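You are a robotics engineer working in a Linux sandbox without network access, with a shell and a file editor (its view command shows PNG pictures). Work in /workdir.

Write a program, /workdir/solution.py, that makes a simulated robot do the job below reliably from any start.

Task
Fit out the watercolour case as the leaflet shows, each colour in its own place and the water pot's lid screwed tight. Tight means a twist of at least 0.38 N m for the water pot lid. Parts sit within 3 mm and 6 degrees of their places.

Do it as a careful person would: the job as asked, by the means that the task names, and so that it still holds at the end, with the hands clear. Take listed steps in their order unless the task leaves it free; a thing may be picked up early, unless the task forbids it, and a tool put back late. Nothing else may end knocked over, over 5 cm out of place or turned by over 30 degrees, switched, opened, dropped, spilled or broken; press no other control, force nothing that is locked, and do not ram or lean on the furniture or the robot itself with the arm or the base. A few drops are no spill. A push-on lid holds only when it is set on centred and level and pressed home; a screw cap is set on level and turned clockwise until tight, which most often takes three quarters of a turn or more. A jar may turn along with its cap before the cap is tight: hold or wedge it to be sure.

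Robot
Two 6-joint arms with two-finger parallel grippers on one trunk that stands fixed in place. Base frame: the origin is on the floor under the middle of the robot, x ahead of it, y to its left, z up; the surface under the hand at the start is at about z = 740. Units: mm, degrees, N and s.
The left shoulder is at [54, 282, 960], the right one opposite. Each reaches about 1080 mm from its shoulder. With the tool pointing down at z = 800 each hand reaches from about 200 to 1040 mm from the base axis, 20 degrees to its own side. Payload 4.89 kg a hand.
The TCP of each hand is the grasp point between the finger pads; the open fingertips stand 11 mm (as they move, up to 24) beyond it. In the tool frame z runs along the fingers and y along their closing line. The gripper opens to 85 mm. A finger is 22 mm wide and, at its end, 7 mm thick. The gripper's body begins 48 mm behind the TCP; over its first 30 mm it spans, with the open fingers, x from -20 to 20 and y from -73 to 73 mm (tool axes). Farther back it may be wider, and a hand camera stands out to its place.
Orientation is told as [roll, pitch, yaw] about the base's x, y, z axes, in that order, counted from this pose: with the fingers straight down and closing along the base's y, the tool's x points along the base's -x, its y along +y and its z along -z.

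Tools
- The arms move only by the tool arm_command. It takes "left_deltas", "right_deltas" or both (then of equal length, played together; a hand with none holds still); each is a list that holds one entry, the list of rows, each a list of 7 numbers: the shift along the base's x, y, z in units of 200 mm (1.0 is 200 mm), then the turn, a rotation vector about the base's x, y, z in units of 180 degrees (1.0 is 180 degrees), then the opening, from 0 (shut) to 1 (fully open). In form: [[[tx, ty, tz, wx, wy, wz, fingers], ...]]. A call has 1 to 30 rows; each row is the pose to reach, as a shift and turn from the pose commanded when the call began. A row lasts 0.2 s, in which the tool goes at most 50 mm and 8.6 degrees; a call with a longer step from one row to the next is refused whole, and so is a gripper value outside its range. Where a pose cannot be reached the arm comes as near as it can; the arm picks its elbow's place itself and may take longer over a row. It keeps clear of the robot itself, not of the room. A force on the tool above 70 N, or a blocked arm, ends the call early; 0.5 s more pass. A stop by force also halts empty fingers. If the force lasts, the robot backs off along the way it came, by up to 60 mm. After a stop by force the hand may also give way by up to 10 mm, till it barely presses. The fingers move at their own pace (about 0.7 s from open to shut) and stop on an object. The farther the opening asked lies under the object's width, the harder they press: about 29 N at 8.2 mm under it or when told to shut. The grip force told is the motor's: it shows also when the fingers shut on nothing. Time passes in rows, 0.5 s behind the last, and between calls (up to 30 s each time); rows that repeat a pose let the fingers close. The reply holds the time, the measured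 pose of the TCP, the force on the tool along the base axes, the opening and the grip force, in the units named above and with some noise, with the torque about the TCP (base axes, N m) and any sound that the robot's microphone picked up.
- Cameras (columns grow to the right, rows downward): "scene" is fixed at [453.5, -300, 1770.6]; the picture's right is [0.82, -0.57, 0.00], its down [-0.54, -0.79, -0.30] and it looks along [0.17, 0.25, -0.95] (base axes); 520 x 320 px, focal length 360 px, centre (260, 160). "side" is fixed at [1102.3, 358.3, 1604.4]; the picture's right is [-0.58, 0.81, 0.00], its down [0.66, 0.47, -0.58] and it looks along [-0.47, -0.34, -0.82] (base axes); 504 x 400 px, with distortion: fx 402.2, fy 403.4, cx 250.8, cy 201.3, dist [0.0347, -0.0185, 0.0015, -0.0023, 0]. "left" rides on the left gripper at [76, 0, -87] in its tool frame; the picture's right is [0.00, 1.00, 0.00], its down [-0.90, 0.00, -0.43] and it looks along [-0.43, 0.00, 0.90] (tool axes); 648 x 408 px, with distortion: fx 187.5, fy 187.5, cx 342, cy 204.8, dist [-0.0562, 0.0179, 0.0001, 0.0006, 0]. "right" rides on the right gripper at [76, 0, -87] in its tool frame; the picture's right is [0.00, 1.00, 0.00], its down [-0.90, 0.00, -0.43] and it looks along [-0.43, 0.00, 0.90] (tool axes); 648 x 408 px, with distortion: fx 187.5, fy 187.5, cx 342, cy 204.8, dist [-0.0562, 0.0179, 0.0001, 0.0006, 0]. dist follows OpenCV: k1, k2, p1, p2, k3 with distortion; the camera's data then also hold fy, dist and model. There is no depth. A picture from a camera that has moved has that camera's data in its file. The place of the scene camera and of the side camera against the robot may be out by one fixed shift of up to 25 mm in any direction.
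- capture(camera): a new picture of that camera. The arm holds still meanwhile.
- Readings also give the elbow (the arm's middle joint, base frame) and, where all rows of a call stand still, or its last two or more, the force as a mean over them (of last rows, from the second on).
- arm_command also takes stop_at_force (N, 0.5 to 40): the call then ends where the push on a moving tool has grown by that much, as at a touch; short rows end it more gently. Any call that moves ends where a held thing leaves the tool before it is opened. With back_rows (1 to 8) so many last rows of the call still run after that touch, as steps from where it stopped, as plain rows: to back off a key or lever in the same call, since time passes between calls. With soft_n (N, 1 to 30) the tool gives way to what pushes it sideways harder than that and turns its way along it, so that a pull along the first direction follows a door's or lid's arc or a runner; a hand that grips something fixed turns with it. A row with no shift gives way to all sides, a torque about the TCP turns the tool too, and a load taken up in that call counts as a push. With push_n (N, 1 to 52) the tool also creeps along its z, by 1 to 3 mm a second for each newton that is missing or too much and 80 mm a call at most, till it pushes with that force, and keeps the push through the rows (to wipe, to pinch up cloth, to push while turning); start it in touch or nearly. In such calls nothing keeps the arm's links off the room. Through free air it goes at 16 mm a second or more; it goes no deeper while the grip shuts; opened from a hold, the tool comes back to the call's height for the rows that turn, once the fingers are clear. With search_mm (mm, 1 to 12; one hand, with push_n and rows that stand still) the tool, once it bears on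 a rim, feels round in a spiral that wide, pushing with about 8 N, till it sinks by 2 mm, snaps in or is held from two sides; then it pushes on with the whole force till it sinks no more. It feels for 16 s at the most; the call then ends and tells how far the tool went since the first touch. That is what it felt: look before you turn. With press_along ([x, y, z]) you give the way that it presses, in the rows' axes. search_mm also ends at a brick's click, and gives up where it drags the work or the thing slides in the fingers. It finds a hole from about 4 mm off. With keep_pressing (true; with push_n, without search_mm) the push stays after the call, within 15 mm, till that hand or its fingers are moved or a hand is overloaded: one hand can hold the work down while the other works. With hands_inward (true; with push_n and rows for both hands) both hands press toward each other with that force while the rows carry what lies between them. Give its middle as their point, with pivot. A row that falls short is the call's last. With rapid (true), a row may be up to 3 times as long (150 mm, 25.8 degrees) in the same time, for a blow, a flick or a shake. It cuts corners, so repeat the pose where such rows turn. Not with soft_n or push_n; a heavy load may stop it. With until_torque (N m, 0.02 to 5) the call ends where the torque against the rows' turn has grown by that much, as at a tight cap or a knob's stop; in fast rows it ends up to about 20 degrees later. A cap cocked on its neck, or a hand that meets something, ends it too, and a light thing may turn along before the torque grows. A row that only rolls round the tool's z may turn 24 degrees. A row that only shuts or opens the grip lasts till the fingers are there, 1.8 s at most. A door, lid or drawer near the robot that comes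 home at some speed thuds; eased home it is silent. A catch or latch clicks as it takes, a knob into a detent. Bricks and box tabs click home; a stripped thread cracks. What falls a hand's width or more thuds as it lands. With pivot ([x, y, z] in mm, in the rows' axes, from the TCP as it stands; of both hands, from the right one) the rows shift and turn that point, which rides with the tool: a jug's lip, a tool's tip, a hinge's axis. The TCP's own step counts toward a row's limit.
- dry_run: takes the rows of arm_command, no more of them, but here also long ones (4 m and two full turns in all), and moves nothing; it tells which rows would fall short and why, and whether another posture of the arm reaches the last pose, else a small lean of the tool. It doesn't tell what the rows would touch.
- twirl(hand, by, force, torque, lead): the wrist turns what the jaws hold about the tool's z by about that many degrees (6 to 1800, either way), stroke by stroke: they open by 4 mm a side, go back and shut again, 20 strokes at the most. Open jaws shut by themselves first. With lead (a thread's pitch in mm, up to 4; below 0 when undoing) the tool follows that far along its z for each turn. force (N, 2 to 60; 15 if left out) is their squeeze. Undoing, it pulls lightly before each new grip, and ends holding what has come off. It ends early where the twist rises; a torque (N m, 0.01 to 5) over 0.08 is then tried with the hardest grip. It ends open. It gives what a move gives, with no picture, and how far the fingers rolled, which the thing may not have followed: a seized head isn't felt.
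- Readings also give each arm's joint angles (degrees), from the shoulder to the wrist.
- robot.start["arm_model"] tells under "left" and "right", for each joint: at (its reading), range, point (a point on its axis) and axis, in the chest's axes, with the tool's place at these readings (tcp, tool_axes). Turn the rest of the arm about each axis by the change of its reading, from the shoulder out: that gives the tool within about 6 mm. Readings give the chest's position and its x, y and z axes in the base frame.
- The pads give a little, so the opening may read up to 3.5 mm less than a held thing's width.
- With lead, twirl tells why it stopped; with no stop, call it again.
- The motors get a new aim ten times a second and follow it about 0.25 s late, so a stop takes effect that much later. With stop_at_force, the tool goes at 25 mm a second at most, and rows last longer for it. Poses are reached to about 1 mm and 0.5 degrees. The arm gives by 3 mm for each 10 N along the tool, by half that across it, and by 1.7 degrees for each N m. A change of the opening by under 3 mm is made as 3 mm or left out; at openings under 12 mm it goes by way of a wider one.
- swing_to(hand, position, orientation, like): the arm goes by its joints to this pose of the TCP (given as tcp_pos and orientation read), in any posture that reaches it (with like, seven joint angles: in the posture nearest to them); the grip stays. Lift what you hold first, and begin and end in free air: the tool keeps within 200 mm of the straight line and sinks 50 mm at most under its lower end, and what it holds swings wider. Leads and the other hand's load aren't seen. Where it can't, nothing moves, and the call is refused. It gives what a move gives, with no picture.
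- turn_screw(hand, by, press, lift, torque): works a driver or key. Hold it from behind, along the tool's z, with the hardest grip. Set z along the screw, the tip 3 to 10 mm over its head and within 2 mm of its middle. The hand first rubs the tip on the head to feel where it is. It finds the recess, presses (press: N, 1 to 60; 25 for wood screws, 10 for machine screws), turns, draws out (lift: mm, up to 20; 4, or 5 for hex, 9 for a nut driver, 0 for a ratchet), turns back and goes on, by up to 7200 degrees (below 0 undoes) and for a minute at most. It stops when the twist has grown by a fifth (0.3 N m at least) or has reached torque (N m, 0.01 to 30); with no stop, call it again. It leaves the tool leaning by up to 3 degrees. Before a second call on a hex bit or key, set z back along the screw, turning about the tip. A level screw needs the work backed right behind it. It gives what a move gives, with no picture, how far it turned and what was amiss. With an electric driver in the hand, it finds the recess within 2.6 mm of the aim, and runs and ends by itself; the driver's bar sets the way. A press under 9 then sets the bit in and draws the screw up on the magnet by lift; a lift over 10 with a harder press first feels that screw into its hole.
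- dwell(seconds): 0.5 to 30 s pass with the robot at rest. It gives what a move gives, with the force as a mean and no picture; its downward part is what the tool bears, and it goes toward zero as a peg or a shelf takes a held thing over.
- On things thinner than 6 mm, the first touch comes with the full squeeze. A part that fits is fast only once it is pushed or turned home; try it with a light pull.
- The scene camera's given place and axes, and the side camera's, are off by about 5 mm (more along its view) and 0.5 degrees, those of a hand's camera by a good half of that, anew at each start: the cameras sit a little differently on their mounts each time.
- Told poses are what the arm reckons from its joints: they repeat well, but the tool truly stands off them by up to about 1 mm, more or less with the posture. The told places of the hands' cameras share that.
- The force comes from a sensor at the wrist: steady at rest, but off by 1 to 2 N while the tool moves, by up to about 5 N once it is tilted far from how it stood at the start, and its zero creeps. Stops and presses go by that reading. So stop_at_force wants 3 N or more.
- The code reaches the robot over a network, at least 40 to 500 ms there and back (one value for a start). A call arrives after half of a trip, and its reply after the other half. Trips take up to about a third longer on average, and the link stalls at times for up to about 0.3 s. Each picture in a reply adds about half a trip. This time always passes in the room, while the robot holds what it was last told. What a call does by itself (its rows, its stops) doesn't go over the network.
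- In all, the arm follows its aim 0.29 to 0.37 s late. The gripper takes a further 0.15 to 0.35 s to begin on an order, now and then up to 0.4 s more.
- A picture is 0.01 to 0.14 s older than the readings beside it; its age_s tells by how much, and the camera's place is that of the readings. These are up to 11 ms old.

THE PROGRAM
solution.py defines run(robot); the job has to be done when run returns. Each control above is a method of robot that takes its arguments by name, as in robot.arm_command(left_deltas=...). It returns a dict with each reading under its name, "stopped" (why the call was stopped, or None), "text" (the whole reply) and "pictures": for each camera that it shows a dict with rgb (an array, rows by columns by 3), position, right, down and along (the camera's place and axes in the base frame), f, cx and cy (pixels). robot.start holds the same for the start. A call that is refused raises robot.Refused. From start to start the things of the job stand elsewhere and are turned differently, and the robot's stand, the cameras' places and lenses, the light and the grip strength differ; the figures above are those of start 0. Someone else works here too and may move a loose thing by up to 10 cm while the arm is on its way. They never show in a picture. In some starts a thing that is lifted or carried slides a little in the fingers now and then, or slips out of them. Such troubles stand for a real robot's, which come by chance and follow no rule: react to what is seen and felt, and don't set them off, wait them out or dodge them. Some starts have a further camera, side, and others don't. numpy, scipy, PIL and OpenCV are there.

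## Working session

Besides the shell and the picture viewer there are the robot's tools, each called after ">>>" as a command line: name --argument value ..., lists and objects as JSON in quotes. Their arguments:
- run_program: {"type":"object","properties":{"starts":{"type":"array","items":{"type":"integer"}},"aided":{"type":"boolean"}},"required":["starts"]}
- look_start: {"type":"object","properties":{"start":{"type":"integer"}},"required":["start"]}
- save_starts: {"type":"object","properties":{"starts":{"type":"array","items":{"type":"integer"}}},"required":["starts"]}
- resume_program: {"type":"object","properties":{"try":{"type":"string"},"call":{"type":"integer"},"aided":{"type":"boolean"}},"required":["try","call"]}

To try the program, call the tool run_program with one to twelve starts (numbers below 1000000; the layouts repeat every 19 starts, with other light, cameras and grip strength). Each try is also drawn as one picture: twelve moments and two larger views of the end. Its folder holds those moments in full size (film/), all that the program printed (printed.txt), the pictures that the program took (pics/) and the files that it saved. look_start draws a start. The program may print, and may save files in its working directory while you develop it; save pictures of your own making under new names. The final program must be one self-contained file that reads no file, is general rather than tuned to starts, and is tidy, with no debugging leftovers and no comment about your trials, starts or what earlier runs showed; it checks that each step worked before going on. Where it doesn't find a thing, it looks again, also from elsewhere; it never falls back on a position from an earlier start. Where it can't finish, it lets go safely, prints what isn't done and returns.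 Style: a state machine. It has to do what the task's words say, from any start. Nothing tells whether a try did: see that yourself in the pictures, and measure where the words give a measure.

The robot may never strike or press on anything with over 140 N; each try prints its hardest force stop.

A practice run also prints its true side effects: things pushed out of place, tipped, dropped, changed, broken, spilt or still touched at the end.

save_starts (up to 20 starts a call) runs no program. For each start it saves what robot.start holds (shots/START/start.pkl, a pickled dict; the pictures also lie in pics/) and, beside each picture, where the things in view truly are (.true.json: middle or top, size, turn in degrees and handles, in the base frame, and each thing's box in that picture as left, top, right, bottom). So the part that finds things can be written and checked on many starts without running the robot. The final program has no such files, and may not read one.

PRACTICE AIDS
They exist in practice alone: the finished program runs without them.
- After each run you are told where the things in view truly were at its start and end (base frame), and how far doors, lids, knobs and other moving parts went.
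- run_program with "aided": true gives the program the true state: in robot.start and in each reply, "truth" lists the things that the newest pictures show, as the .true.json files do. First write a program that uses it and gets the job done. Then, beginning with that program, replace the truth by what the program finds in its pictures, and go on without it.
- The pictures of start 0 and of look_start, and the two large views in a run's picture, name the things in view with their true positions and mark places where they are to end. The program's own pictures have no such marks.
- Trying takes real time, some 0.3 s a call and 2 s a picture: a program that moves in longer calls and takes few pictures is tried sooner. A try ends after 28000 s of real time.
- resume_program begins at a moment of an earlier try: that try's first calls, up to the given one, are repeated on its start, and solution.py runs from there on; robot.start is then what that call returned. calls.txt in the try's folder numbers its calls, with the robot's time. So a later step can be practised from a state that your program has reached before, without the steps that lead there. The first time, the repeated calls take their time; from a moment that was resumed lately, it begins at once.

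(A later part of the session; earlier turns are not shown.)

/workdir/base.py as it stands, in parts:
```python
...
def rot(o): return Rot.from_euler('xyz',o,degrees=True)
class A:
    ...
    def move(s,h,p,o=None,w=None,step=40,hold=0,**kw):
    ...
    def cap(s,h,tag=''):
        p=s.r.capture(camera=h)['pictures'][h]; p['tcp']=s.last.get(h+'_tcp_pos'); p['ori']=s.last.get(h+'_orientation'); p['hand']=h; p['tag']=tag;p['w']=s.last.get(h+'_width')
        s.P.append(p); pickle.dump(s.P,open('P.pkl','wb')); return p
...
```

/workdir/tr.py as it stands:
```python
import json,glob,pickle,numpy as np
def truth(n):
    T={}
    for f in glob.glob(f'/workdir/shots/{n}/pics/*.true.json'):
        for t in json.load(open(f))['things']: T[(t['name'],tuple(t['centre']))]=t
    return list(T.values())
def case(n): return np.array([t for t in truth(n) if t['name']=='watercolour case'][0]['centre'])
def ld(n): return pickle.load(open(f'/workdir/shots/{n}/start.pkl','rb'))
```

```bash
cd /workdir; cat solution.py; cat objgeo.py grid.py; ls shots shots/0 shots/0/pics v | head -100
```

```text
import numpy as np, pickle
from scipy.spatial.transform import Rotation as Rot
def rot(o): return Rot.from_euler('xyz',o,degrees=True)
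class A:
    def __init__(s,robot):
        s.r=robot; s.last=robot.start; s.P=[]
        s.cmd={h:(np.array(s.last[h+'_tcp_pos']),rot(s.last[h+'_orientation'])) for h in('left','right')}
        s.w={'left':1.0,'right':1.0}
    def move(s,h,p,o=None,w=None,step=40,hold=0,**kw):
        p0,r0=s.cmd[h]
        if w is not None: s.w[h]=w/85
        r1=r0 if o is None else o if isinstance(o,Rot) else rot(o)
        dp=np.array(p)-p0; dr=(r1*r0.inv()).as_rotvec(degrees=True)
        n=int(max(1,np.ceil(np.linalg.norm(dp)/step),np.ceil(np.linalg.norm(dr)/8)))
        rows=[[*(dp*k/n/200),*(dr*k/n/180),s.w[h]] for k in list(range(1,n+1))+[n]*hold]
        rows=[[float(x) for x in r] for r in rows]
        s.last=L=s.r.arm_command(**{h+'_deltas':[rows]},**kw)
        s.cmd[h]=(np.array(p,float),r1)
        m=np.array(L[h+'_tcp_pos']); mr=rot(L[h+'_orientation'])
        print(h,np.round(p,1),'err',np.round(m-p,1),np.round((mr*r1.inv()).as_rotvec(degrees=True),1),'F',L[h+'_force'],'T',L[h+'_wrist_torque'],'w',L[h+'_width'],L[h+'_grasp_force'],L['stopped'],L['t'])
        if L['stopped']: s.cmd[h]=(m,mr)
        return L
    def cap(s,h,tag=''):
        p=s.r.capture(camera=h)['pictures'][h]; p['tcp']=s.last.get(h+'_tcp_pos'); p['ori']=s.last.get(h+'_orientation'); p['hand']=h; p['tag']=tag;p['w']=s.last.get(h+'_width')
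        s.P.append(p); pickle.dump(s.P,open('P.pkl','wb')); return p
    def look(s,h,x,y,z,yaw=0,pitch=0,tag=''):
        r=rot([0,pitch,yaw]); s.move(h,np.array([x,y,z])-r.apply([-76,0,87]),r,hold=1); return s.cap(h,tag)
def run(robot):
    a=A(robot); h='right'; a.w[h]=0.
    def turn(d,**kw):
        L=a.move(h,a.cmd[h][0],Rot.from_euler('z',d,degrees=True)*a.cmd[h][1],**kw)
        if 'push_n' in kw: a.cmd[h]=(np.array([*a.cmd[h][0][:2],L[h+'_tcp_pos'][2]]),a.cmd[h][1])
    def regrip(d):
        a.move(h,a.cmd[h][0],w=50,hold=1); turn(d); a.move(h,a.cmd[h][0],w=0,hold=1)
    for push in (10,20,30,40):
        print('push',push)
        regrip(150)
        for k in range(5): turn(-30,push_n=push)
    a.cap(h)
from fit0 import *
P=pickle.load(open('runs/003_start0/P.pkl','rb')); d=pickle.load(open('casegeo.pkl','rb'))[0]
def cyl(r0,r1,z0,z1,n=48):
    a=np.arange(n)*2*np.pi/n
    return np.vstack([np.c_[r*np.cos(a),r*np.sin(a),np.full(n,z)] for r,z in((r0,z0),(r1,z1))])
def place(V,g): return V@Rot.from_euler('z',g.get('yaw',0),degrees=True).as_matrix().T+[g['x'],g['y'],749]
def fit(name,model,G,ids,feat,d=d,rngs=(6,4,3,2,2),signed=True):
    names=list(G); x=np.array([G[k] for k in names],float); x0=x.copy()
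    Q={i:corr(P[i],d) for i in ids}; F={i:cv2.GaussianBlur(feat(P[i]['rgb'].astype(np.float32)),(0,0),.5) for i in ids}
    def VV(x): g=dict(zip(names,x)); return place(np.vstack(model(g)),g)
    L=[len(b) for b in model(G)]; parts=np.split(np.arange(sum(L)),np.cumsum(L)[:-1])
    for rng in rngs:
        V=VV(x); D=[]; ims=[]
        for i in ids:
            I,J,T,uv,nn=sil(Q[i],V,parts,gap=2,margin=1); off,ok=edges(F[i],uv,nn,rng,3,signed); D.append((I[ok],J[ok],T[ok],(uv+off[:,None]*nn)[ok],nn[ok]))
            im=draw(P[i],uv,off,nn,ok,4); c=np.clip((uv.mean(0)*4).astype(int),150,[2400,880]); ims.append(im[c[1]-150:c[1]+150,c[0]-150:c[0]+150])
        def res(x):
            V=VV(x); return np.r_[np.concatenate([((project(Q[i],V[I]*(1-T)+V[J]*T)-m)*nn).sum(1) for i,(I,J,T,m,nn) in zip(ids,D)]),(x-x0)*.05]
        s=least_squares(res,x,loss='soft_l1',f_scale=.3); x=s.x
    print(name,np.median(abs(s.fun)).round(2),{k:round(float(v),2) for k,v in zip(names,x)})
    return np.hstack((ims+ims)[:6])
blue=lambda a:(a[...,2]-a[...,0])/(a.sum(2)+30)*400
R=[]
R.append(fit('pot',lambda g:[cyl(g['r0'],g['r'],0,3),cyl(g['r'],g['r'],3,g['h1']),cyl(g['r'],g['rn'],g['h1'],g['h2']),cyl(g['rn'],g['rn'],g['h2'],g['h'])],dict(x=811,y=-369,r0=16,r=18.5,h1=33,h2=37,rn=16,h=46),[18,19,20,21,22,23,12],blue))
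R.append(fit('lid',lambda g:[cyl(g['r'],g['r'],0,g['h'])],dict(x=772,y=-283,r=20.5,h=13),[0,5,18,19,20,21,22,23],blue,rngs=(10,8,6,4,2,2)))
R.append(fit('sponge',lambda g:[box(-g['a'],g['a'],-g['b'],g['b'],0,g['h'])],dict(x=832,y=-260,yaw=0,a=20,b=13,h=20),[5,19,20,21,22,23],lambda a:(a[...,0]+a[...,1]-2*a[...,2])/(a.sum(2)+30)*200))
R.append(fit('dish',lambda g:[box(-g['a'],g['a'],-g['b'],g['b'],0,g['h'])],dict(x=834,y=-445,yaw=-73,a=26,b=20,h=15),[19,20,21,22],blue))
R.append(fit('rail',lambda g:[box(-g['a'],g['a'],-g['b'],g['b'],0,g['h'])],dict(x=700,y=-345,yaw=90,a=80.5,b=18.5,h=8),[17,18,0,14],blue))
def brush(g):
    pr=[(0,g['r0']),(g['l1'],g['r']),(g['l2'],g['r2']),(g['l3'],g['r3']),(g['l4'],g['r4']),(g['l5'],.3)]
    return [cyl(a[1],b[1],a[0],b[0],12)[:,[0,2,1]]*[1,-1,1]+[0,0,g['h']] for a,b in zip(pr,pr[1:])]
R.append(fit('brush',brush,dict(x=621,y=32,yaw=0,h=16,r0=2,l1=25,r=5,l2=108,r2=4.5,l3=133,r3=3,l4=139,r4=4,l5=154),[14,15,16],lambda a:a,signed=False))
save('a',np.vstack(R))
from grid import gtop
save('b',np.vstack([gtop(corr(P[15],d),-170,-120,-110,110,766,8,(765,-60)),gtop(corr(P[17],d),-165,-105,-375,-155,755,8,(765,-60)),gtop(corr(P[18],d),-95,-35,-375,-155,755,8,(765,-60))]))
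from cam import *
def gtop(p,x0,x1,y0,y1,z,s,c=(0,0),step=10):
    im=top(p,x0+c[0],x1+c[0],y0+c[1],y1+c[1],z,s).copy()
    for x in range(int(np.ceil(x0/step))*step,int(x1)+1,step):
        v=int(round((x1-x)*s)); cv2.line(im,(0,v),(8,v),(0,255,0),1); cv2.putText(im,str(x),(9,v+4),0,.35,(0,255,255),1)
        for y in range(int(np.ceil(y0/step))*step,int(y1)+1,step): cv2.circle(im,(int(round((y1-y)*s)),v),1,(0,255,0),-1)
    for y in range(int(np.ceil(y0/step))*step,int(y1)+1,step):
        u=int(round((y1-y)*s)); cv2.putText(im,str(y),(u-12,10),0,.33,(0,255,255),1)
    return im
shots:
0
1
10
11
12
13
14
15
16
17
18
2
3
4
5
6
7
8
9

shots/0:
pics
start.pkl

shots/0/pics:
000_left.json
000_left.png
000_left.true.json
000_right.json
000_right.png
000_right.true.json
000_scene.json
000_scene.png
000_scene.true.json
000_side.json
000_side.png
000_side.true.json

v:
0_left.png
0_right.png
0_scene.png
0_side.png
a.png
all_left_0.png
all_left_1.png
all_right_0.png
all_right_1.png
all_scene_0.png
all_scene_1.png
all_side_0.png
all_side_1.png
b.png
b0.png
b1.png
b2.png
c0.png
c11.png
c5.png
c8.png
```

View /workdir/v/all_scene_0.png

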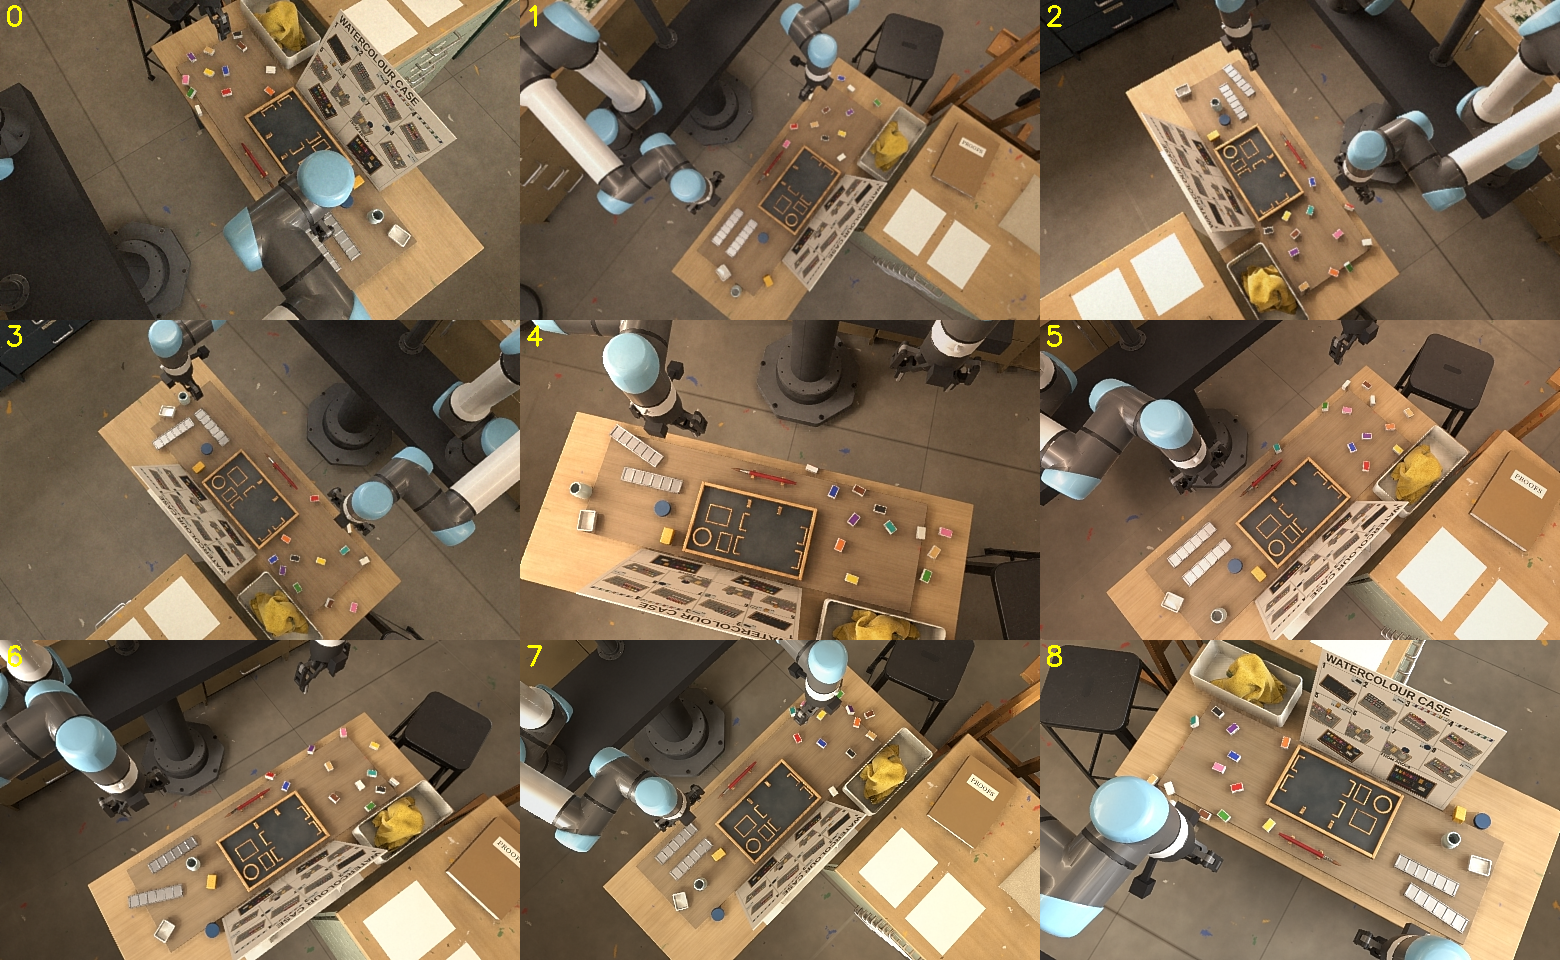

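View /workdir/v/all_left_0.png

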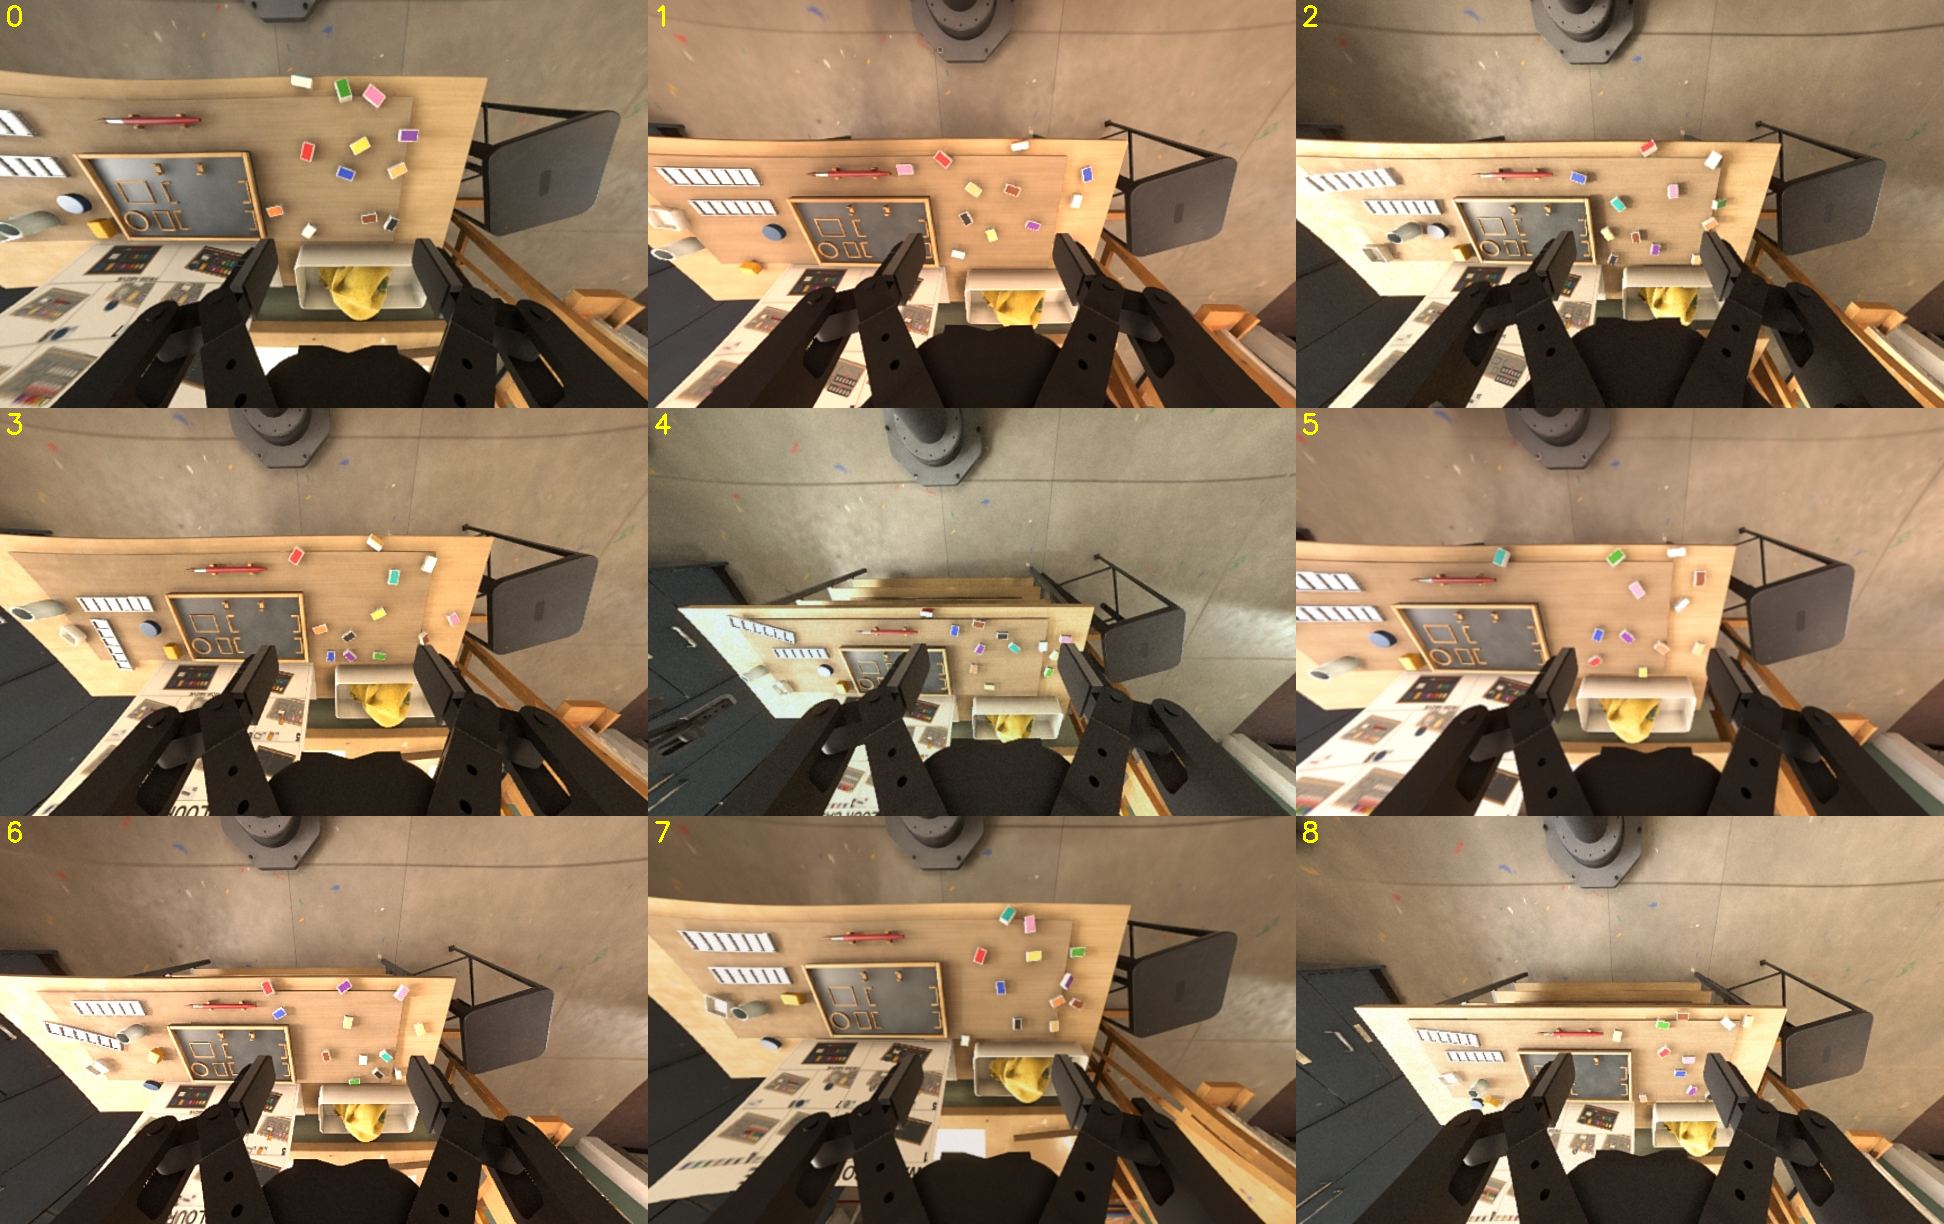

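```bash
cd /workdir; cat runs/005_start0/solution.py 2>/dev/null | head -80; ls runs/005_start0; python -c "
from tr import *
for n in range(19):
    s=ld(n); print(n,case(n),s['left_tcp_pos'],s['right_tcp_pos'],list(s['pictures']))
print(s['arm_model'])
"
```

```text
import numpy as np, pickle
from scipy.spatial.transform import Rotation as Rot
def rot(o): return Rot.from_euler('xyz',o,degrees=True)
class A:
    def __init__(s,robot):
        s.r=robot; s.last=robot.start; s.P=[]
        s.cmd={h:(np.array(s.last[h+'_tcp_pos']),rot(s.last[h+'_orientation'])) for h in('left','right')}
        s.w={'left':1.0,'right':1.0}
    def move(s,h,p,o=None,w=None,step=40,hold=0,**kw):
        p0,r0=s.cmd[h]
        if w is not None: s.w[h]=w/85
        r1=r0 if o is None else o if isinstance(o,Rot) else rot(o)
        dp=np.array(p)-p0; dr=(r1*r0.inv()).as_rotvec(degrees=True)
        n=int(max(1,np.ceil(np.linalg.norm(dp)/step),np.ceil(np.linalg.norm(dr)/8)))
        rows=[[*(dp*k/n/200),*(dr*k/n/180),s.w[h]] for k in list(range(1,n+1))+[n]*hold]
        rows=[[float(x) for x in r] for r in rows]
        s.last=L=s.r.arm_command(**{h+'_deltas':[rows]},**kw)
        s.cmd[h]=(np.array(p,float),r1)
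        m=np.array(L[h+'_tcp_pos']); mr=rot(L[h+'_orientation'])
        print(h,np.round(p,1),'err',np.round(m-p,1),np.round((mr*r1.inv()).as_rotvec(degrees=True),1),'F',L[h+'_force'],'T',L[h+'_wrist_torque'],'w',L[h+'_width'],L[h+'_grasp_force'],L['stopped'],L['t'])
        if L['stopped']: s.cmd[h]=(m,mr)
        return L
    def cap(s,h,tag=''):
        p=s.r.capture(camera=h)['pictures'][h]; p['tcp']=s.last.get(h+'_tcp_pos'); p['ori']=s.last.get(h+'_orientation'); p['hand']=h; p['tag']=tag;p['w']=s.last.get(h+'_width')
        s.P.append(p); pickle.dump(s.P,open('P.pkl','wb')); return p
    def look(s,h,x,y,z,yaw=0,pitch=0,tag=''):
        r=rot([0,pitch,yaw]); s.move(h,np.array([x,y,z])-r.apply([-76,0,87]),r,hold=1); return s.cap(h,tag)
def tip(w): return 24.3-57.15+np.sqrt(57.15**2-(w/2-5.5)**2)
def run(robot):
    a=A(robot); C=np.array([765.5,-60.4])
    a.move('left',[650,400,1050],[0,0,0])
    def pp(h,tag,p,yaw,w,z0,gz,q,yaw2,z1,op=12,sq=10,release=True):
        print('##',tag)
        a.move(h,[*p,850],[0,0,yaw],w=w+op)
        a.move(h,[*p,z0+gz+tip(w)+15]);a.move(h,[*p,z0+gz+tip(w)],step=5)
        a.move(h,a.cmd[h][0],w=max(0,w-sq),hold=2); a.cap(h,tag)
        a.move(h,[*p,850]); a.cap(h,tag)
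        a.move(h,[*q,850],[0,0,yaw2])
        z=z1+gz+tip(w)
        a.move(h,[*q,z+14],step=20); a.cap(h,tag)
        L=a.move(h,[*q,z-3],step=1,stop_at_force=5)
        print('SEAT',tag,L[h+'_tcp_pos'][2]-z)
        if release:
            a.move(h,a.cmd[h][0],w=w+7,hold=2)
            a.move(h,[*q,850]); a.cap(h,tag)
    pp('right','rail',(700.5,-345.5),90,37,749,2,C+[45,55.5],90,757+4)
    pp('right','rail',(630.5,-345.5),90,37,749,2,C+[-16,55.5],90,757+4)
    a.move('right',[700,-300,900],[0,0,0])
    pp('left','pan',(666,286),30,30,749,6.5,C+[45,55.5+39],-90+180,760)
    pp('left','pan',(675,196),73,30,749,6.5,C+[45,55.5-13],90,760)
    a.move('left',[650,400,1000],[0,0,0])
    pp('right','sponge',(830.7,-260.2),0.5,26,749,7,C+[46,-56.3],0,757,sq=4)
    pp('right','dish',(834.5,-445.6),106.6,40,749,6,C+[-17,-88.2],90,757)
    pp('right','pot',(810.5,-367.5),0,38.6,749,14,C+[46,-114.2],0,757)
    pp('right','lid',(773.6,-286.3),90,40.5,749,3,C+[46,-114.2],90,788,release=False)
    h='right'
    for k in range(6):
        L=a.move(h,a.cmd[h][0],Rot.from_euler('z',-30,degrees=True)*a.cmd[h][1],push_n=10)
        a.cmd[h]=(np.array([*a.cmd[h][0][:2],L[h+'_tcp_pos'][2]]),a.cmd[h][1])
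    a.cap(h,'lid')
    L=robot.twirl(hand=h,by=400,force=30,torque=0.5,lead=2); print(L['text'])
P.pkl
calls.txt
film
film.png
pics
printed.txt
solution.py
0 [765. -60. 760.] [695.7, 257.0, 1004.2] [597.0, -258.1, 1024.4] ['scene', 'right', 'left', 'side']
1 [ 715. -160.  760.] [547.7, 117.4, 1025.1] [502.6, -372.1, 1065.7] ['scene', 'right', 'left', 'side']
2 [715. -10. 760.] [541.2, 247.7, 1035.0] [578.6, -259.8, 1034.3] ['scene', 'right', 'left', 'side']
3 [715.  40. 760.] [564.9, 279.9, 1058.1] [656.1, -303.8, 1035.1] ['scene', 'right', 'left', 'side']
4 [815. -10. 760.] [491.3, 269.9, 1094.5] [661.5, -197.0, 989.8] ['scene', 'right', 'left', 'side']
5 [715. -10. 760.] [554.4, 355.5, 1023.9] [544.0, -137.5, 987.1] ['scene', 'right', 'left', 'side']
6 [815.  40. 760.] [592.8, 323.0, 1082.5] [623.3, -204.0, 1059.5] ['scene', 'right', 'left', 'side']
7 [665. -10. 760.] [592.3, 246.4, 1086.7] [529.7, -183.5, 1015.7] ['scene', 'right', 'left', 'side']
8 [815.  40. 760.] [519.7, 210.2, 1082.4] [528.0, -188.5, 1023.8] ['scene', 'right', 'left', 'side']
9 [ 715. -160.  760.] [553.3, 87.9, 1043.3] [611.9, -320.9, 1011.7] ['scene', 'right', 'left', 'side']
10 [665.  40. 760.] [582.3, 293.5, 1061.1] [565.0, -219.0, 1004.6] ['scene', 'right', 'left', 'side']
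11 [715.  40. 760.] [622.0, 330.9, 1028.1] [543.6, -137.5, 1093.6] ['scene', 'right', 'left', 'side']
12 [665. -60. 760.] [509.4, 233.4, 1082.6] [568.4, -276.7, 1091.8] ['scene', 'right', 'left', 'side']
13 [ 815. -160.  760.] [585.2, 162.8, 1078.0] [602.8, -348.5, 986.0] ['scene', 'right', 'left', 'side']
14 [815. -10. 760.] [621.3, 335.8, 1008.7] [603.2, -299.5, 1014.3] ['scene', 'right', 'left', 'side']
15 [665. -60. 760.] [587.2, 192.8, 1083.5] [663.3, -281.8, 990.8] ['scene', 'right', 'left', 'side']
16 [ 815. -110.  760.] [536.1, 164.2, 1059.0] [649.3, -421.7, 1047.3] ['scene', 'right', 'left', 'side']
17 [715. -10. 760.] [606.9, 287.7, 1029.4] [542.4, -141.1, 1014.9] ['scene', 'right', 'left', 'side']
18 [715.  40. 760.] [511.6, 228.3, 1031.9] [539.7, -149.9, 1015.3] ['scene', 'right', 'left', 'side']
{'left': {'at': [7.14, -0.55, 0.0, 107.01, 106.48, 89.97, 7.14], 'range': [[-170.0, 170.0], [-95.0, 112.0], [0.0, 0.0], [2.0, 164.0], [-66.0, 273.0], [-170.0, 170.0], [-175.0, 175.0]], 'point': [[60.0, 420.0, 0.0], [42.8, 283.1, 0.0], [42.8, 283.1, 0.0], [55.1, 413.6, 425.0], [428.1, 366.8, 313.9], [412.3, 240.8, 313.9], [511.6, 228.3, 213.9]], 'axis': [[0.0, 0.0, -1.0], [0.1243, 0.9922, 0.0], [0.0, 0.0, 0.0], [0.1243, 0.9922, 0.0], [-0.1243, -0.9922, 0.0], [0.9922, -0.1243, 0.0003], [-0.0003, 0.0005, 1.0]], 'slides': [False, False, False, False, False, False, False], 'tcp': [511.6, 228.3, 71.9], 'tool_axes': [[-1.0, 0.0, -0.0003], [0.0, 1.0, -0.0005], [0.0003, -0.0005, -1.0]]}, 'right': {'at': [15.27, 8.37, 0.0, 99.96, 108.34, 90.0, 15.25], 'range': [[-170.0, 170.0], [-95.0, 112.0], [0.0, 0.0], [2.0, 164.0], [-66.0, 273.0], [-170.0, 170.0], [-175.0, 175.0]], 'point': [[60.0, -420.0, 0.0], [23.7, -286.9, 0.0], [23.7, -286.9, 0.0], [117.9, -397.0, 420.5], [476.8, -299.0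, 297.2], [443.4, -176.5, 297.2], [539.9, -150.1, 197.2]], 'axis': [[0.0, 0.0, 1.0], [-0.2633, 0.9647, 0.0], [0.0, 0.0, 0.0], [-0.2633, 0.9647, 0.0], [0.2633, -0.9647, 0.0], [-0.9647, -0.2633, -0.0002], [0.0002, 0.0001, -1.0]], 'slides': [False, False, False, False, False, False, False], 'tcp': [539.9, -150.1, 55.1], 'tool_axes': [[-1.0, -0.0003, -0.0002], [-0.0003, 1.0, 0.0001], [0.0002, 0.0001, -1.0]]}}
```

```bash
cd /workdir; sed -n 1,30p runs/005_start0/printed.txt | cut -c1-190; echo ...; tail -32 runs/005_start0/printed.txt | cut -c1-220; tail -12 runs/005_start0/calls.txt | cut -c1-200
```

```text
left [ 650  400 1050] err [-0.3  0.  -0.1] [-0.2 -0.   0.1] F [0.1, -0.6, 0.0] T [0.09, 0.01, 0.01] w 85.3 0.1 None 1.5
## rail
right [ 700.5 -345.5  850. ] err [0.1 0.2 0. ] [-0.2 -0.   0.1] F [-0.1, 0.0, 0.3] T [0.0, -0.02, 0.0] w 49.3 0.1 None 4.7
right [ 700.5 -345.5  788.8] err [ 0.2  0.2 -0.1] [-0.2  0.   0. ] F [-0.3, 0.3, 0.5] T [-0.04, -0.03, 0.01] w 49.3 0.1 None 5.8
right [ 700.5 -345.5  773.8] err [ 0.2  0.4 -0.5] [-0.2 -0.1  0. ] F [0.2, -0.1, 0.1] T [0.01, 0.03, -0.01] w 49.3 0.0 None 7.1
right [ 700.5 -345.5  773.8] err [0.3 0.2 0.7] [-0.2 -0.1 -0.1] F [0.7, 0.9, 0.6] T [0.01, 0.04, 0.0] w 36.7 26.1 None 8.8
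right [ 700.5 -345.5  850. ] err [ 0.1  0.2 -0.4] [0. 0. 0.] F [-0.1, 0.4, -1.2] T [-0.04, -0.03, 0.01] w 36.7 25.2 None 10.1
right [810.5  -4.9 850. ] err [ 0.3 -0.6  0.5] [ 0.   0.  -0.1] F [-0.1, 0.0, -0.7] T [0.01, -0.03, -0.01] w 36.7 25.9 None 13.6
right [810.5  -4.9 799.8] err [ 0.1 -0.4  0.1] [0. 0. 0.] F [0.1, 0.5, -0.8] T [-0.05, 0.01, 0.01] w 36.7 25.9 None 15.8
right [810.5  -4.9 782.8] err [0.1 0.3 0.3] [0. 0. 0.] F [0.1, 0.0, -0.7] T [0.01, 0.03, 0.01] w 36.7 25.9 None 20.1
SEAT rail -2.701796916182275
right [810.5  -4.9 782.8] err [0.1 0.3 0.2] [0. 0. 0.] F [0.4, 0.2, 0.1] T [-0.02, 0.07, 0.01] w 44.3 0.0 None 21.8
right [810.5  -4.9 850. ] err [-0.3  0.4  0.4] [-0.  -0.1  0. ] F [-0.3, 0.1, -0.2] T [-0.01, -0.04, 0.0] w 44.3 0.0 None 22.9
## rail
right [ 630.5 -345.5  850. ] err [0.  0.  0.5] [ 0.2 -0.1 -0. ] F [0.4, 0.6, 0.0] T [-0.08, 0.06, 0.0] w 49.3 0.1 None 25.8
right [ 630.5 -345.5  788.8] err [0.5 0.1 0.2] [0. 0. 0.] F [0.1, 0.6, 0.1] T [-0.08, 0.01, 0.0] w 49.3 0.0 None 26.9
right [ 630.5 -345.5  773.8] err [0.3 0.2 0.3] [0. 0. 0.] F [0.4, 0.0, 0.2] T [0.01, 0.05, 0.0] w 49.3 0.1 None 28.2
right [ 630.5 -345.5  773.8] err [0.3 0.2 0.3] [ 0.   0.  -0.1] F [0.0, 0.2, 0.0] T [0.01, 0.03, 0.03] w 36.7 25.8 None 30.1
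right [ 630.5 -345.5  850. ] err [ 0.5 -0.2  0.4] [ 0.   0.  -0.1] F [0.4, 0.3, -0.9] T [-0.04, 0.04, -0.02] w 36.7 26.2 None 31.4
right [749.5  -4.9 850. ] err [-0.2  0.5 -0.7] [0. 0. 0.] F [-0.1, 0.2, -0.6] T [-0.03, -0.01, -0.01] w 36.7 25.9 None 34.2
right [749.5  -4.9 799.8] err [0.  0.6 0.4] [0. 0. 0.] F [-0.1, 0.4, -0.3] T [-0.05, -0.02, -0.01] w 36.7 25.6 None 35.6
right [749.5  -4.9 782.8] err [-0.1  0.5  0.8] [0. 0. 0.] F [0.1, 0.4, -0.4] T [-0.04, 0.05, 0.03] w 36.7 25.7 None 39.8
SEAT rail -2.201796916182275
right [749.5  -4.9 782.8] err [ 0.   0.6 -0.1] [0. 0. 0.] F [0.3, 0.4, 0.2] T [-0.05, 0.04, 0.01] w 44.3 0.0 None 41.5
right [749.5  -4.9 850. ] err [ 0.2  0.4 -0.2] [ 0.1 -0.   0. ] F [0.3, 0.6, -0.5] T [-0.07, 0.05, 0.0] w 44.3 0.1 None 42.7
right [ 700 -300  900] err [-0.1 -0.2  0.4] [ 0.  -0.1  0. ] F [0.1, 0.9, -0.5] T [-0.12, 0.02, 0.0] w 44.3 0.0 None 45.9
## pan
left [666 286 850] err [ 0.  -0.4 -0.3] [ 0.1 -0.2  0. ] F [0.0, 0.0, 0.1] T [0.0, -0.01, 0.0] w 42.5 0.2 None 47.9
left [666. 286. 794.] err [ 0.  -0.1  0.2] [ 0.1 -0.2  0.1] F [-0.1, -0.5, 0.8] T [0.07, -0.02, 0.0] w 42.5 0.0 None 49.0
left [666. 286. 779.] err [ 0.   0.  -0.1] [ 0.1 -0.2  0.1] F [0.3, -0.6, 0.8] T [0.08, 0.04, 0.01] w 42.5 0.0 None 50.4
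...
right [ 811.5 -174.6  827.4] err [-0.6  0.5 -0.3] [ 0.1 -0.2  0.1] F [0.3, 0.7, -0.3] T [-0.09, 0.05, 0.01] w 40.7 27.3 None 154.2
right [ 811.5 -174.6  810.4] err [-0.2  0.7 13.6] [ 0.1 -0.2  0.1] F [0.2, 0.5, 1.1] T [-0.05, 0.02, 0.01] w 40.7 27.7 stopped in row 8 (right hand): the force on the tool changed by as much as was asked; the commanded p
SEAT lid 10.636233600667993
right [ 811.3 -173.9  824. ] err [-0.4 -0.7 -5. ] [ 0.  -0.1 -0.1] F [0.0, 0.5, 3.8] T [-0.13, -0.01, 0.0] w 40.7 27.7 None 158.1
right [ 811.3 -173.9  819. ] err [ 0.5 -0.6 -0.5] [ 0.1 -0.1  0. ] F [0.9, 1.7, 8.6] T [-0.14, 0.01, 0.02] w 40.7 27.6 None 159.6
right [ 811.3 -173.9  818.5] err [ 0.1 -0.5 -0.3] [-0.2 -0.1 -0.2] F [0.4, 0.6, 9.1] T [-0.11, 0.12, 0.0] w 40.7 27.3 None 161.3
right [ 811.3 -173.9  818.2] err [ 0.2 -0.4 -0.1] [ 0.   0.2 -0. ] F [-0.9, 0.7, 10.8] T [-0.24, 0.17, 0.04] w 40.7 27.4 None 162.9
right [ 811.3 -173.9  818.1] err [ 0.  -0.3 -0.2] [ 0.1  0.1 -0.1] F [-1.2, 0.7, 9.6] T [-0.25, 0.25, 0.02] w 40.7 27.9 None 164.4
right [ 811.3 -173.9  817.9] err [ 0.1 -0.1 -0.3] [-0.   0.1 -0.2] F [-1.1, -0.1, 11.2] T [-0.1, 0.22, 0.04] w 40.7 27.3 None 165.9
t: 196.7
left_tcp_pos: [650.9, 399.0, 999.9]
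left_orientation: [0.4, 0.2, 0.1]
left_force: [-0.4, -0.2, -0.9]
left_mean force: [-0.37, -0.3, -0.7]
left_wrist_torque: [0.02, -0.06, -0.01]
left_width: 37.1
left_grasp_force: 0.0
left_joint angles: [-10.9, 14.5, 0.0, 94.8, 109.2, 90.4, -10.8]
left_elbow: [165.9, 433.1, 1371.2]
right_tcp_pos: [813.0, -174.8, 816.7]
right_orientation: [-0.7, 0.0, -130.2]
right_force: [0.3, 1.0, -0.5]
right_mean force: [0.01, 1.05, -0.34]
right_wrist_torque: [-0.14, 0.05, 0.0]
right_width: 60.5
right_grasp_force: 0.0
right_joint angles: [8.1, 50.7, 0.0, 65.0, 115.2, 89.5, 138.3]
right_elbow: [385.0, -365.9, 1228.9]
chest position: [-0.1, 0.1, 960.1]
chest axes: [[1.0, 0.0, 0.0], [0.0, 1.0, 0.0], [0.0, 0.0, 1.0]]
fingers rolled: 400.0
strokes: 3
109 153.1 s arm_command
110 154.2 s arm_command
111 154.3 s capture
112 156.6 s arm_command
113 158.1 s arm_command
114 159.6 s arm_command
115 161.3 s arm_command
116 162.9 s arm_command
117 164.4 s arm_command
118 165.9 s arm_command
119 166.0 s capture
120 196.7 s twirl
```

View /workdir/runs/005_start0/film.png

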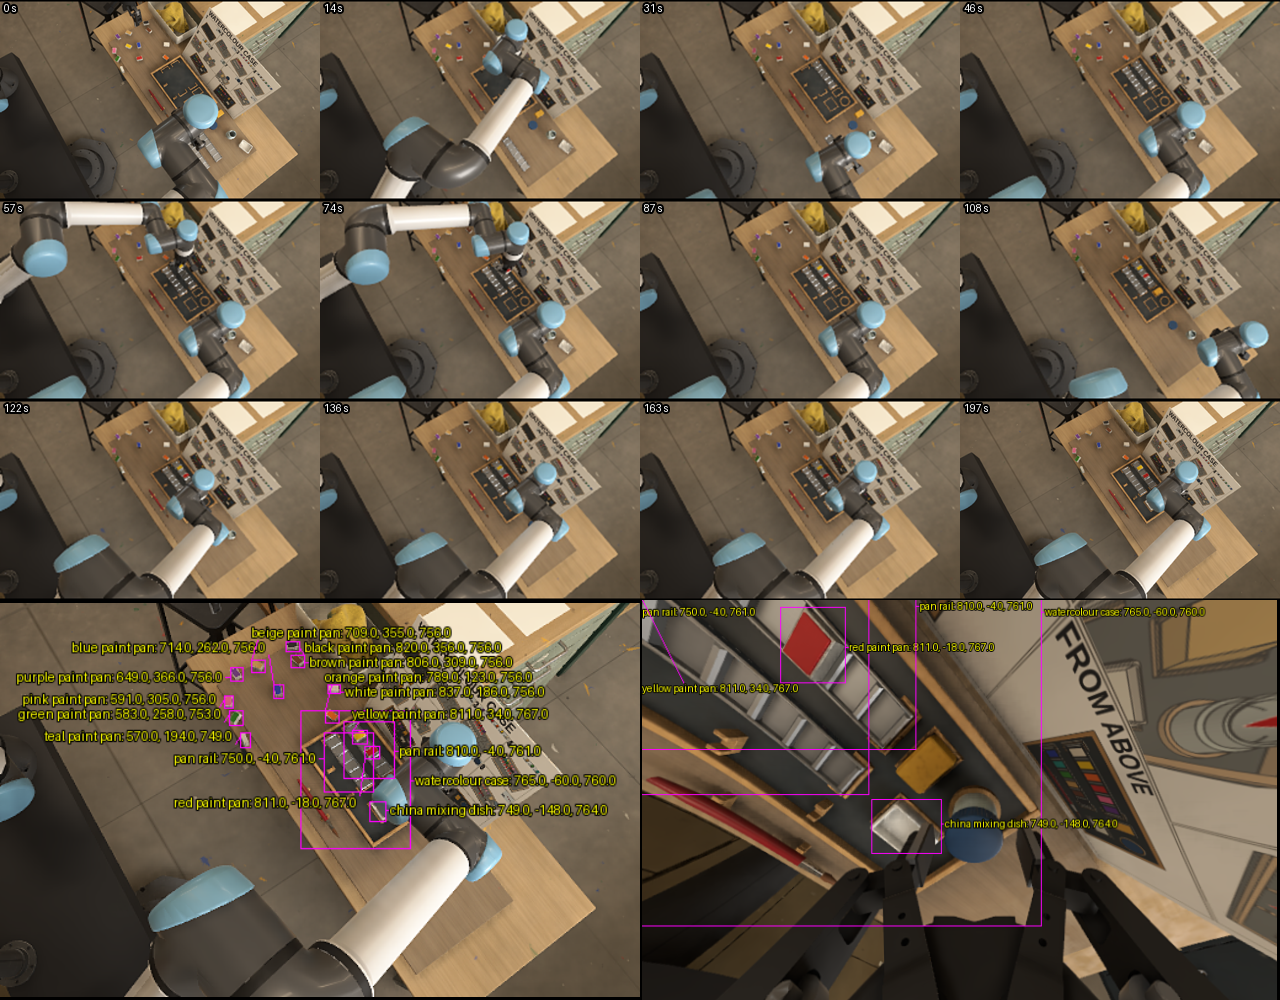

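```bash
cd /workdir; cat > lidtest.py <<'EOF'
def tip(w): return 24.3-57.15+np.sqrt(57.15**2-(w/2-5.5)**2)
def run(robot):
    a=A(robot); h='right'; pot=np.array([811.3,-174.6]); a.w['left']=46/85
    a.move(h,a.cmd[h][0]+[0,0,3],w=0); a.move(h,a.cmd[h][0],w=54,hold=1)
    L=a.move(h,a.cmd[h][0]+[0,0,50],hold=2); a.cmd[h]=(np.array(L[h+'_tcp_pos']),rot(L[h+'_orientation']))
    psi=-25; el=50
    a.move(h,[*pot,870],[0,0,20]); a.move(h,[*pot,870],[0,0,psi+180+10]); a.cap(h)
    R=rot([0,el-90,psi]); d=R.apply([0,0,-1]); n=R.apply([1,0,0]); e=rot([0,0,psi]).apply([1,0,0])
    U=np.array([*pot,778])-4*e; T=U-11*n-tip(36)*d
    a.move('left',[650,100,950],R); a.move('left',T-100*d+[0,0,30],R); a.cap('left'); a.move('left',T-40*d,R); a.cap('left')
    a.move('left',T,R,step=4,stop_at_force=5); a.cap('left')
    a.move('left',T,R,w=0,hold=2); a.cap('left'); a.cap('side'); a.cap('scene')
    z=797+tip(41)
    a.move(h,[*pot,z],step=5,stop_at_force=5); a.cap(h)
    for k in range(8):
        a.move(h,[*pot,z],w=0,hold=1)
        y0=psi+190; done=False
        for j in range(1,5):
            L=a.move(h,[*pot,z],[0,0,y0-5*j],hold=1); print('   L',L['left_force'],L['left_wrist_torque'],L['left_width'],L['left_grasp_force'])
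            if abs(L['right_wrist_torque'][2])>.6: done=True; break
        if done: break
        a.move(h,[*pot,z],w=50,hold=1); a.move(h,[*pot,z],[0,0,y0])
    a.cap(h); a.cap('left'); a.cap('side')
    a.move(h,[*pot,z],w=54,hold=1); a.move(h,[*pot,z+80]); a.move('left',T,R,w=46,hold=1); a.move('left',T-60*d); a.cap('left'); a.cap(h)
EOF
cat base.py lidtest.py > solution.py
```

```text
(no output)
```

>>> resume_program --try "005_start0" --call 118

```text
start 0: the program ran to its end; ended at 276 s after 84 calls; force stops 0; side effects: none; picture: runs/007_start0/film.png
truly, at the start (base frame, mm): watercolour case middle [765.0, -60.0, 760.0], turned -90.0 degrees; pan rail middle [630.0, -345.0, 753.0], turned -90.0 degrees; white paint pan middle [837.0, 186.0, 756.0], turned 53.0 degrees; yellow paint pan middle [666.0, 286.0, 756.0], turned 30.0 degrees; orange paint pan middle [789.0, 123.0, 756.0], turned -166.0 degrees; red paint pan middle [675.0, 196.0, 756.0], turned -107.0 degrees; pink paint pan middle [591.0, 305.0, 756.0], turned -35.0 degrees; purple paint pan middle [649.0, 366.0, 756.0], turned -180.0 degrees; pan rail middle [700.0, -345.0, 753.0], turned -90.0 degrees; blue paint pan middle [714.0, 262.0, 756.0], turned 160.0 degrees; teal paint pan middle [570.0, 194.0, 749.0], turned 118.0 degrees; green paint pan middle [583.0, 258.0, 753.0], turned 105.0 degrees; beige paint pan middle [709.0, 355.0, 756.0], turned -151.0 degrees; brown paint pan middle [806.0, 309.0, 756.0], turned 12.0 degrees; black paint pan middle [820.0, 356.0, 756.0], turned 68.0 degrees; china mixing dish middle [834.0, -445.0, 756.0], turned -73.0 degrees
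truly, at the end (base frame, mm): watercolour case middle [766.0, -60.0, 760.0], turned -90.0 degrees; pan rail middle [750.0, -4.0, 761.0], turned -90.0 degrees; white paint pan middle [837.0, 186.0, 756.0], turned 53.0 degrees; yellow paint pan middle [811.0, 33.0, 767.0], turned 90.0 degrees; orange paint pan middle [789.0, 123.0, 756.0], turned -166.0 degrees; red paint pan middle [811.0, -18.0, 767.0], turned -90.0 degrees; pink paint pan middle [591.0, 305.0, 756.0], turned -35.0 degrees; purple paint pan middle [649.0, 366.0, 756.0], turned -180.0 degrees; pan rail middle [811.0, -5.0, 761.0], turned -90.0 degrees; blue paint pan middle [714.0, 262.0, 756.0], turned 160.0 degrees; teal paint pan middle [570.0, 194.0, 749.0], turned 118.0 degrees; green paint pan middle [582.0, 257.0, 753.0], turned 102.0 degrees; beige paint pan middle [709.0, 355.0, 756.0], turned -151.0 degrees; brown paint pan middle [806.0, 309.0, 756.0], turned 12.0 degrees; black paint pan middle [820.0, 356.0, 756.0], turned 68.0 degrees; china mixing dish middle [750.0, -148.0, 764.0], turned -90.0 degrees
.08, 0.03] w 40.7 28.8 None 254.7
   L [-1.0, -0.9, -1.3] [-0.02, -0.07, -0.05] 31.7 26.8
right [ 811.3 -174.6  819.3] err [0.4 0.1 0.8] [-0.   0.2  0.3] F [1.7, 1.9, -0.5] T [0.01, 0.05, 0.03] w 40.7 29.1 None 255.9
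   L [-1.3, -1.1, -1.3] [-0.07, -0.03, -0.07] 31.7 26.5
right [ 811.3 -174.6  819.3] err [0.5 0.1 0.7] [0.2 0.1 0.3] F [1.2, 1.7, -0.3] T [-0.06, 0.01, 0.04] w 40.7 28.9 None 257.0
   L [-1.5, -1.4, -1.6] [0.01, -0.11, -0.06] 31.7 26.0
right [ 811.3 -174.6  819.3] err [0.5 0.2 0.7] [0.2 0.1 0.1] F [3.4, 1.7, -0.3] T [-0.1, 0.03, 0.03] w 40.7 28.7 None 258.1
   L [-4.5, -0.3, -1.8] [0.05, -0.09, -0.03] 31.7 25.7
right [ 811.3 -174.6  819.3] err [ 0.  -0.7  0.7] [0.3 0.2 0.1] F [0.7, 0.4, -0.4] T [-0.06, 0.08, 0.01] w 50.0 0.0 None 259.4
right [ 811.3 -174.6  819.3] err [ 0.1 -0.8  0.5] [ 0.1  0.2 -0.1] F [1.0, 0.6, 0.8] T [-0.05, 0.15, -0.02] w 50.0 0.1 None 260.8
right [ 811.3 -174.6  819.3] err [ 0.3 -0.1  0.7] [0.1 0.2 0.3] F [1.5, 1.6, -0.5] T [-0.08, -0.02, 0.0] w 40.7 28.7 None 263.1
right [ 811.3 -174.6  819.3] err [0.2 0.1 0.6] [0.1 0.1 0.3] F [0.8, 1.0, -0.1] T [-0.06, 0.07, 0.04] w 40.7 28.4 None 264.3
   L [-2.1, -0.7, -0.9] [0.01, -0.12, 0.0] 31.7 26.4
right [ 811.3 -174.6  819.3] err [ 0.  -0.1  0.7] [0.2 0.  0.2] F [2.4, 2.8, -0.2] T [-0.07, 0.07, 0.05] w 40.7 28.2 None 265.4
   L [-2.8, -1.6, -1.2] [0.09, -0.2, 0.01] 31.7 26.1
right [ 811.3 -174.6  819.3] err [0.3 0.2 0.6] [0.1 0.2 0. ] F [1.1, 2.1, -0.3] T [-0.11, 0.0, 0.05] w 40.7 29.0 None 266.5
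   L [-1.8, -1.3, -1.2] [0.03, -0.08, -0.02] 31.7 26.2
right [ 811.3 -174.6  819.3] err [0.1 0.  0.6] [0.2 0.1 0.5] F [1.4, 3.4, 0.1] T [-0.09, 0.05, 0.03] w 40.7 28.7 None 267.7
   L [-0.9, -3.4, -1.5] [0.09, -0.15, -0.01] 31.7 26.4
right [ 811.3 -174.6  819.3] err [ 0.2 -0.1  0.6] [ 0.3  0.2 -0. ] F [0.7, 0.7, -0.2] T [-0.09, 0.09, 0.0] w 50.0 0.1 None 269.2
right [ 811.3 -174.6  819.3] err [0.3 0.  0.3] [0.1 0.2 0.2] F [0.9, 1.0, 0.6] T [-0.08, 0.12, -0.03] w 50.0 0.0 None 270.5
right [ 811.3 -174.6  819.3] err [ 0.3 -0.1  0.4] [0.1 0.3 0.1] F [0.9, 0.8, -0.2] T [-0.1, 0.11, -0.01] w 54.0 0.0 None 272.4
right [ 811.3 -174.6  899.3] err [ 0.5 -0.3  0.2] [0.1 0.2 0.1] F [0.2, 0.6, -0.4] T [-0.06, 0.04, -0.01] w 54.0 0.0 None 273.6
left [ 786.7 -163.1  788.5] err [0.7 0.5 0.1] [ 0.1 -0.   0.1] F [0.6, -0.5, -1.5] T [-0.01, -0.09, 0.04] w 46.4 0.1 None 275.1
left [ 751.7 -146.8  834.4] err [ 0.3  1.5 -0.6] [ 0.  -0.1  0.1] F [0.0, -0.8, -1.3] T [0.03, -0.13, 0.11] w 46.4 0.0 None 276.2
```

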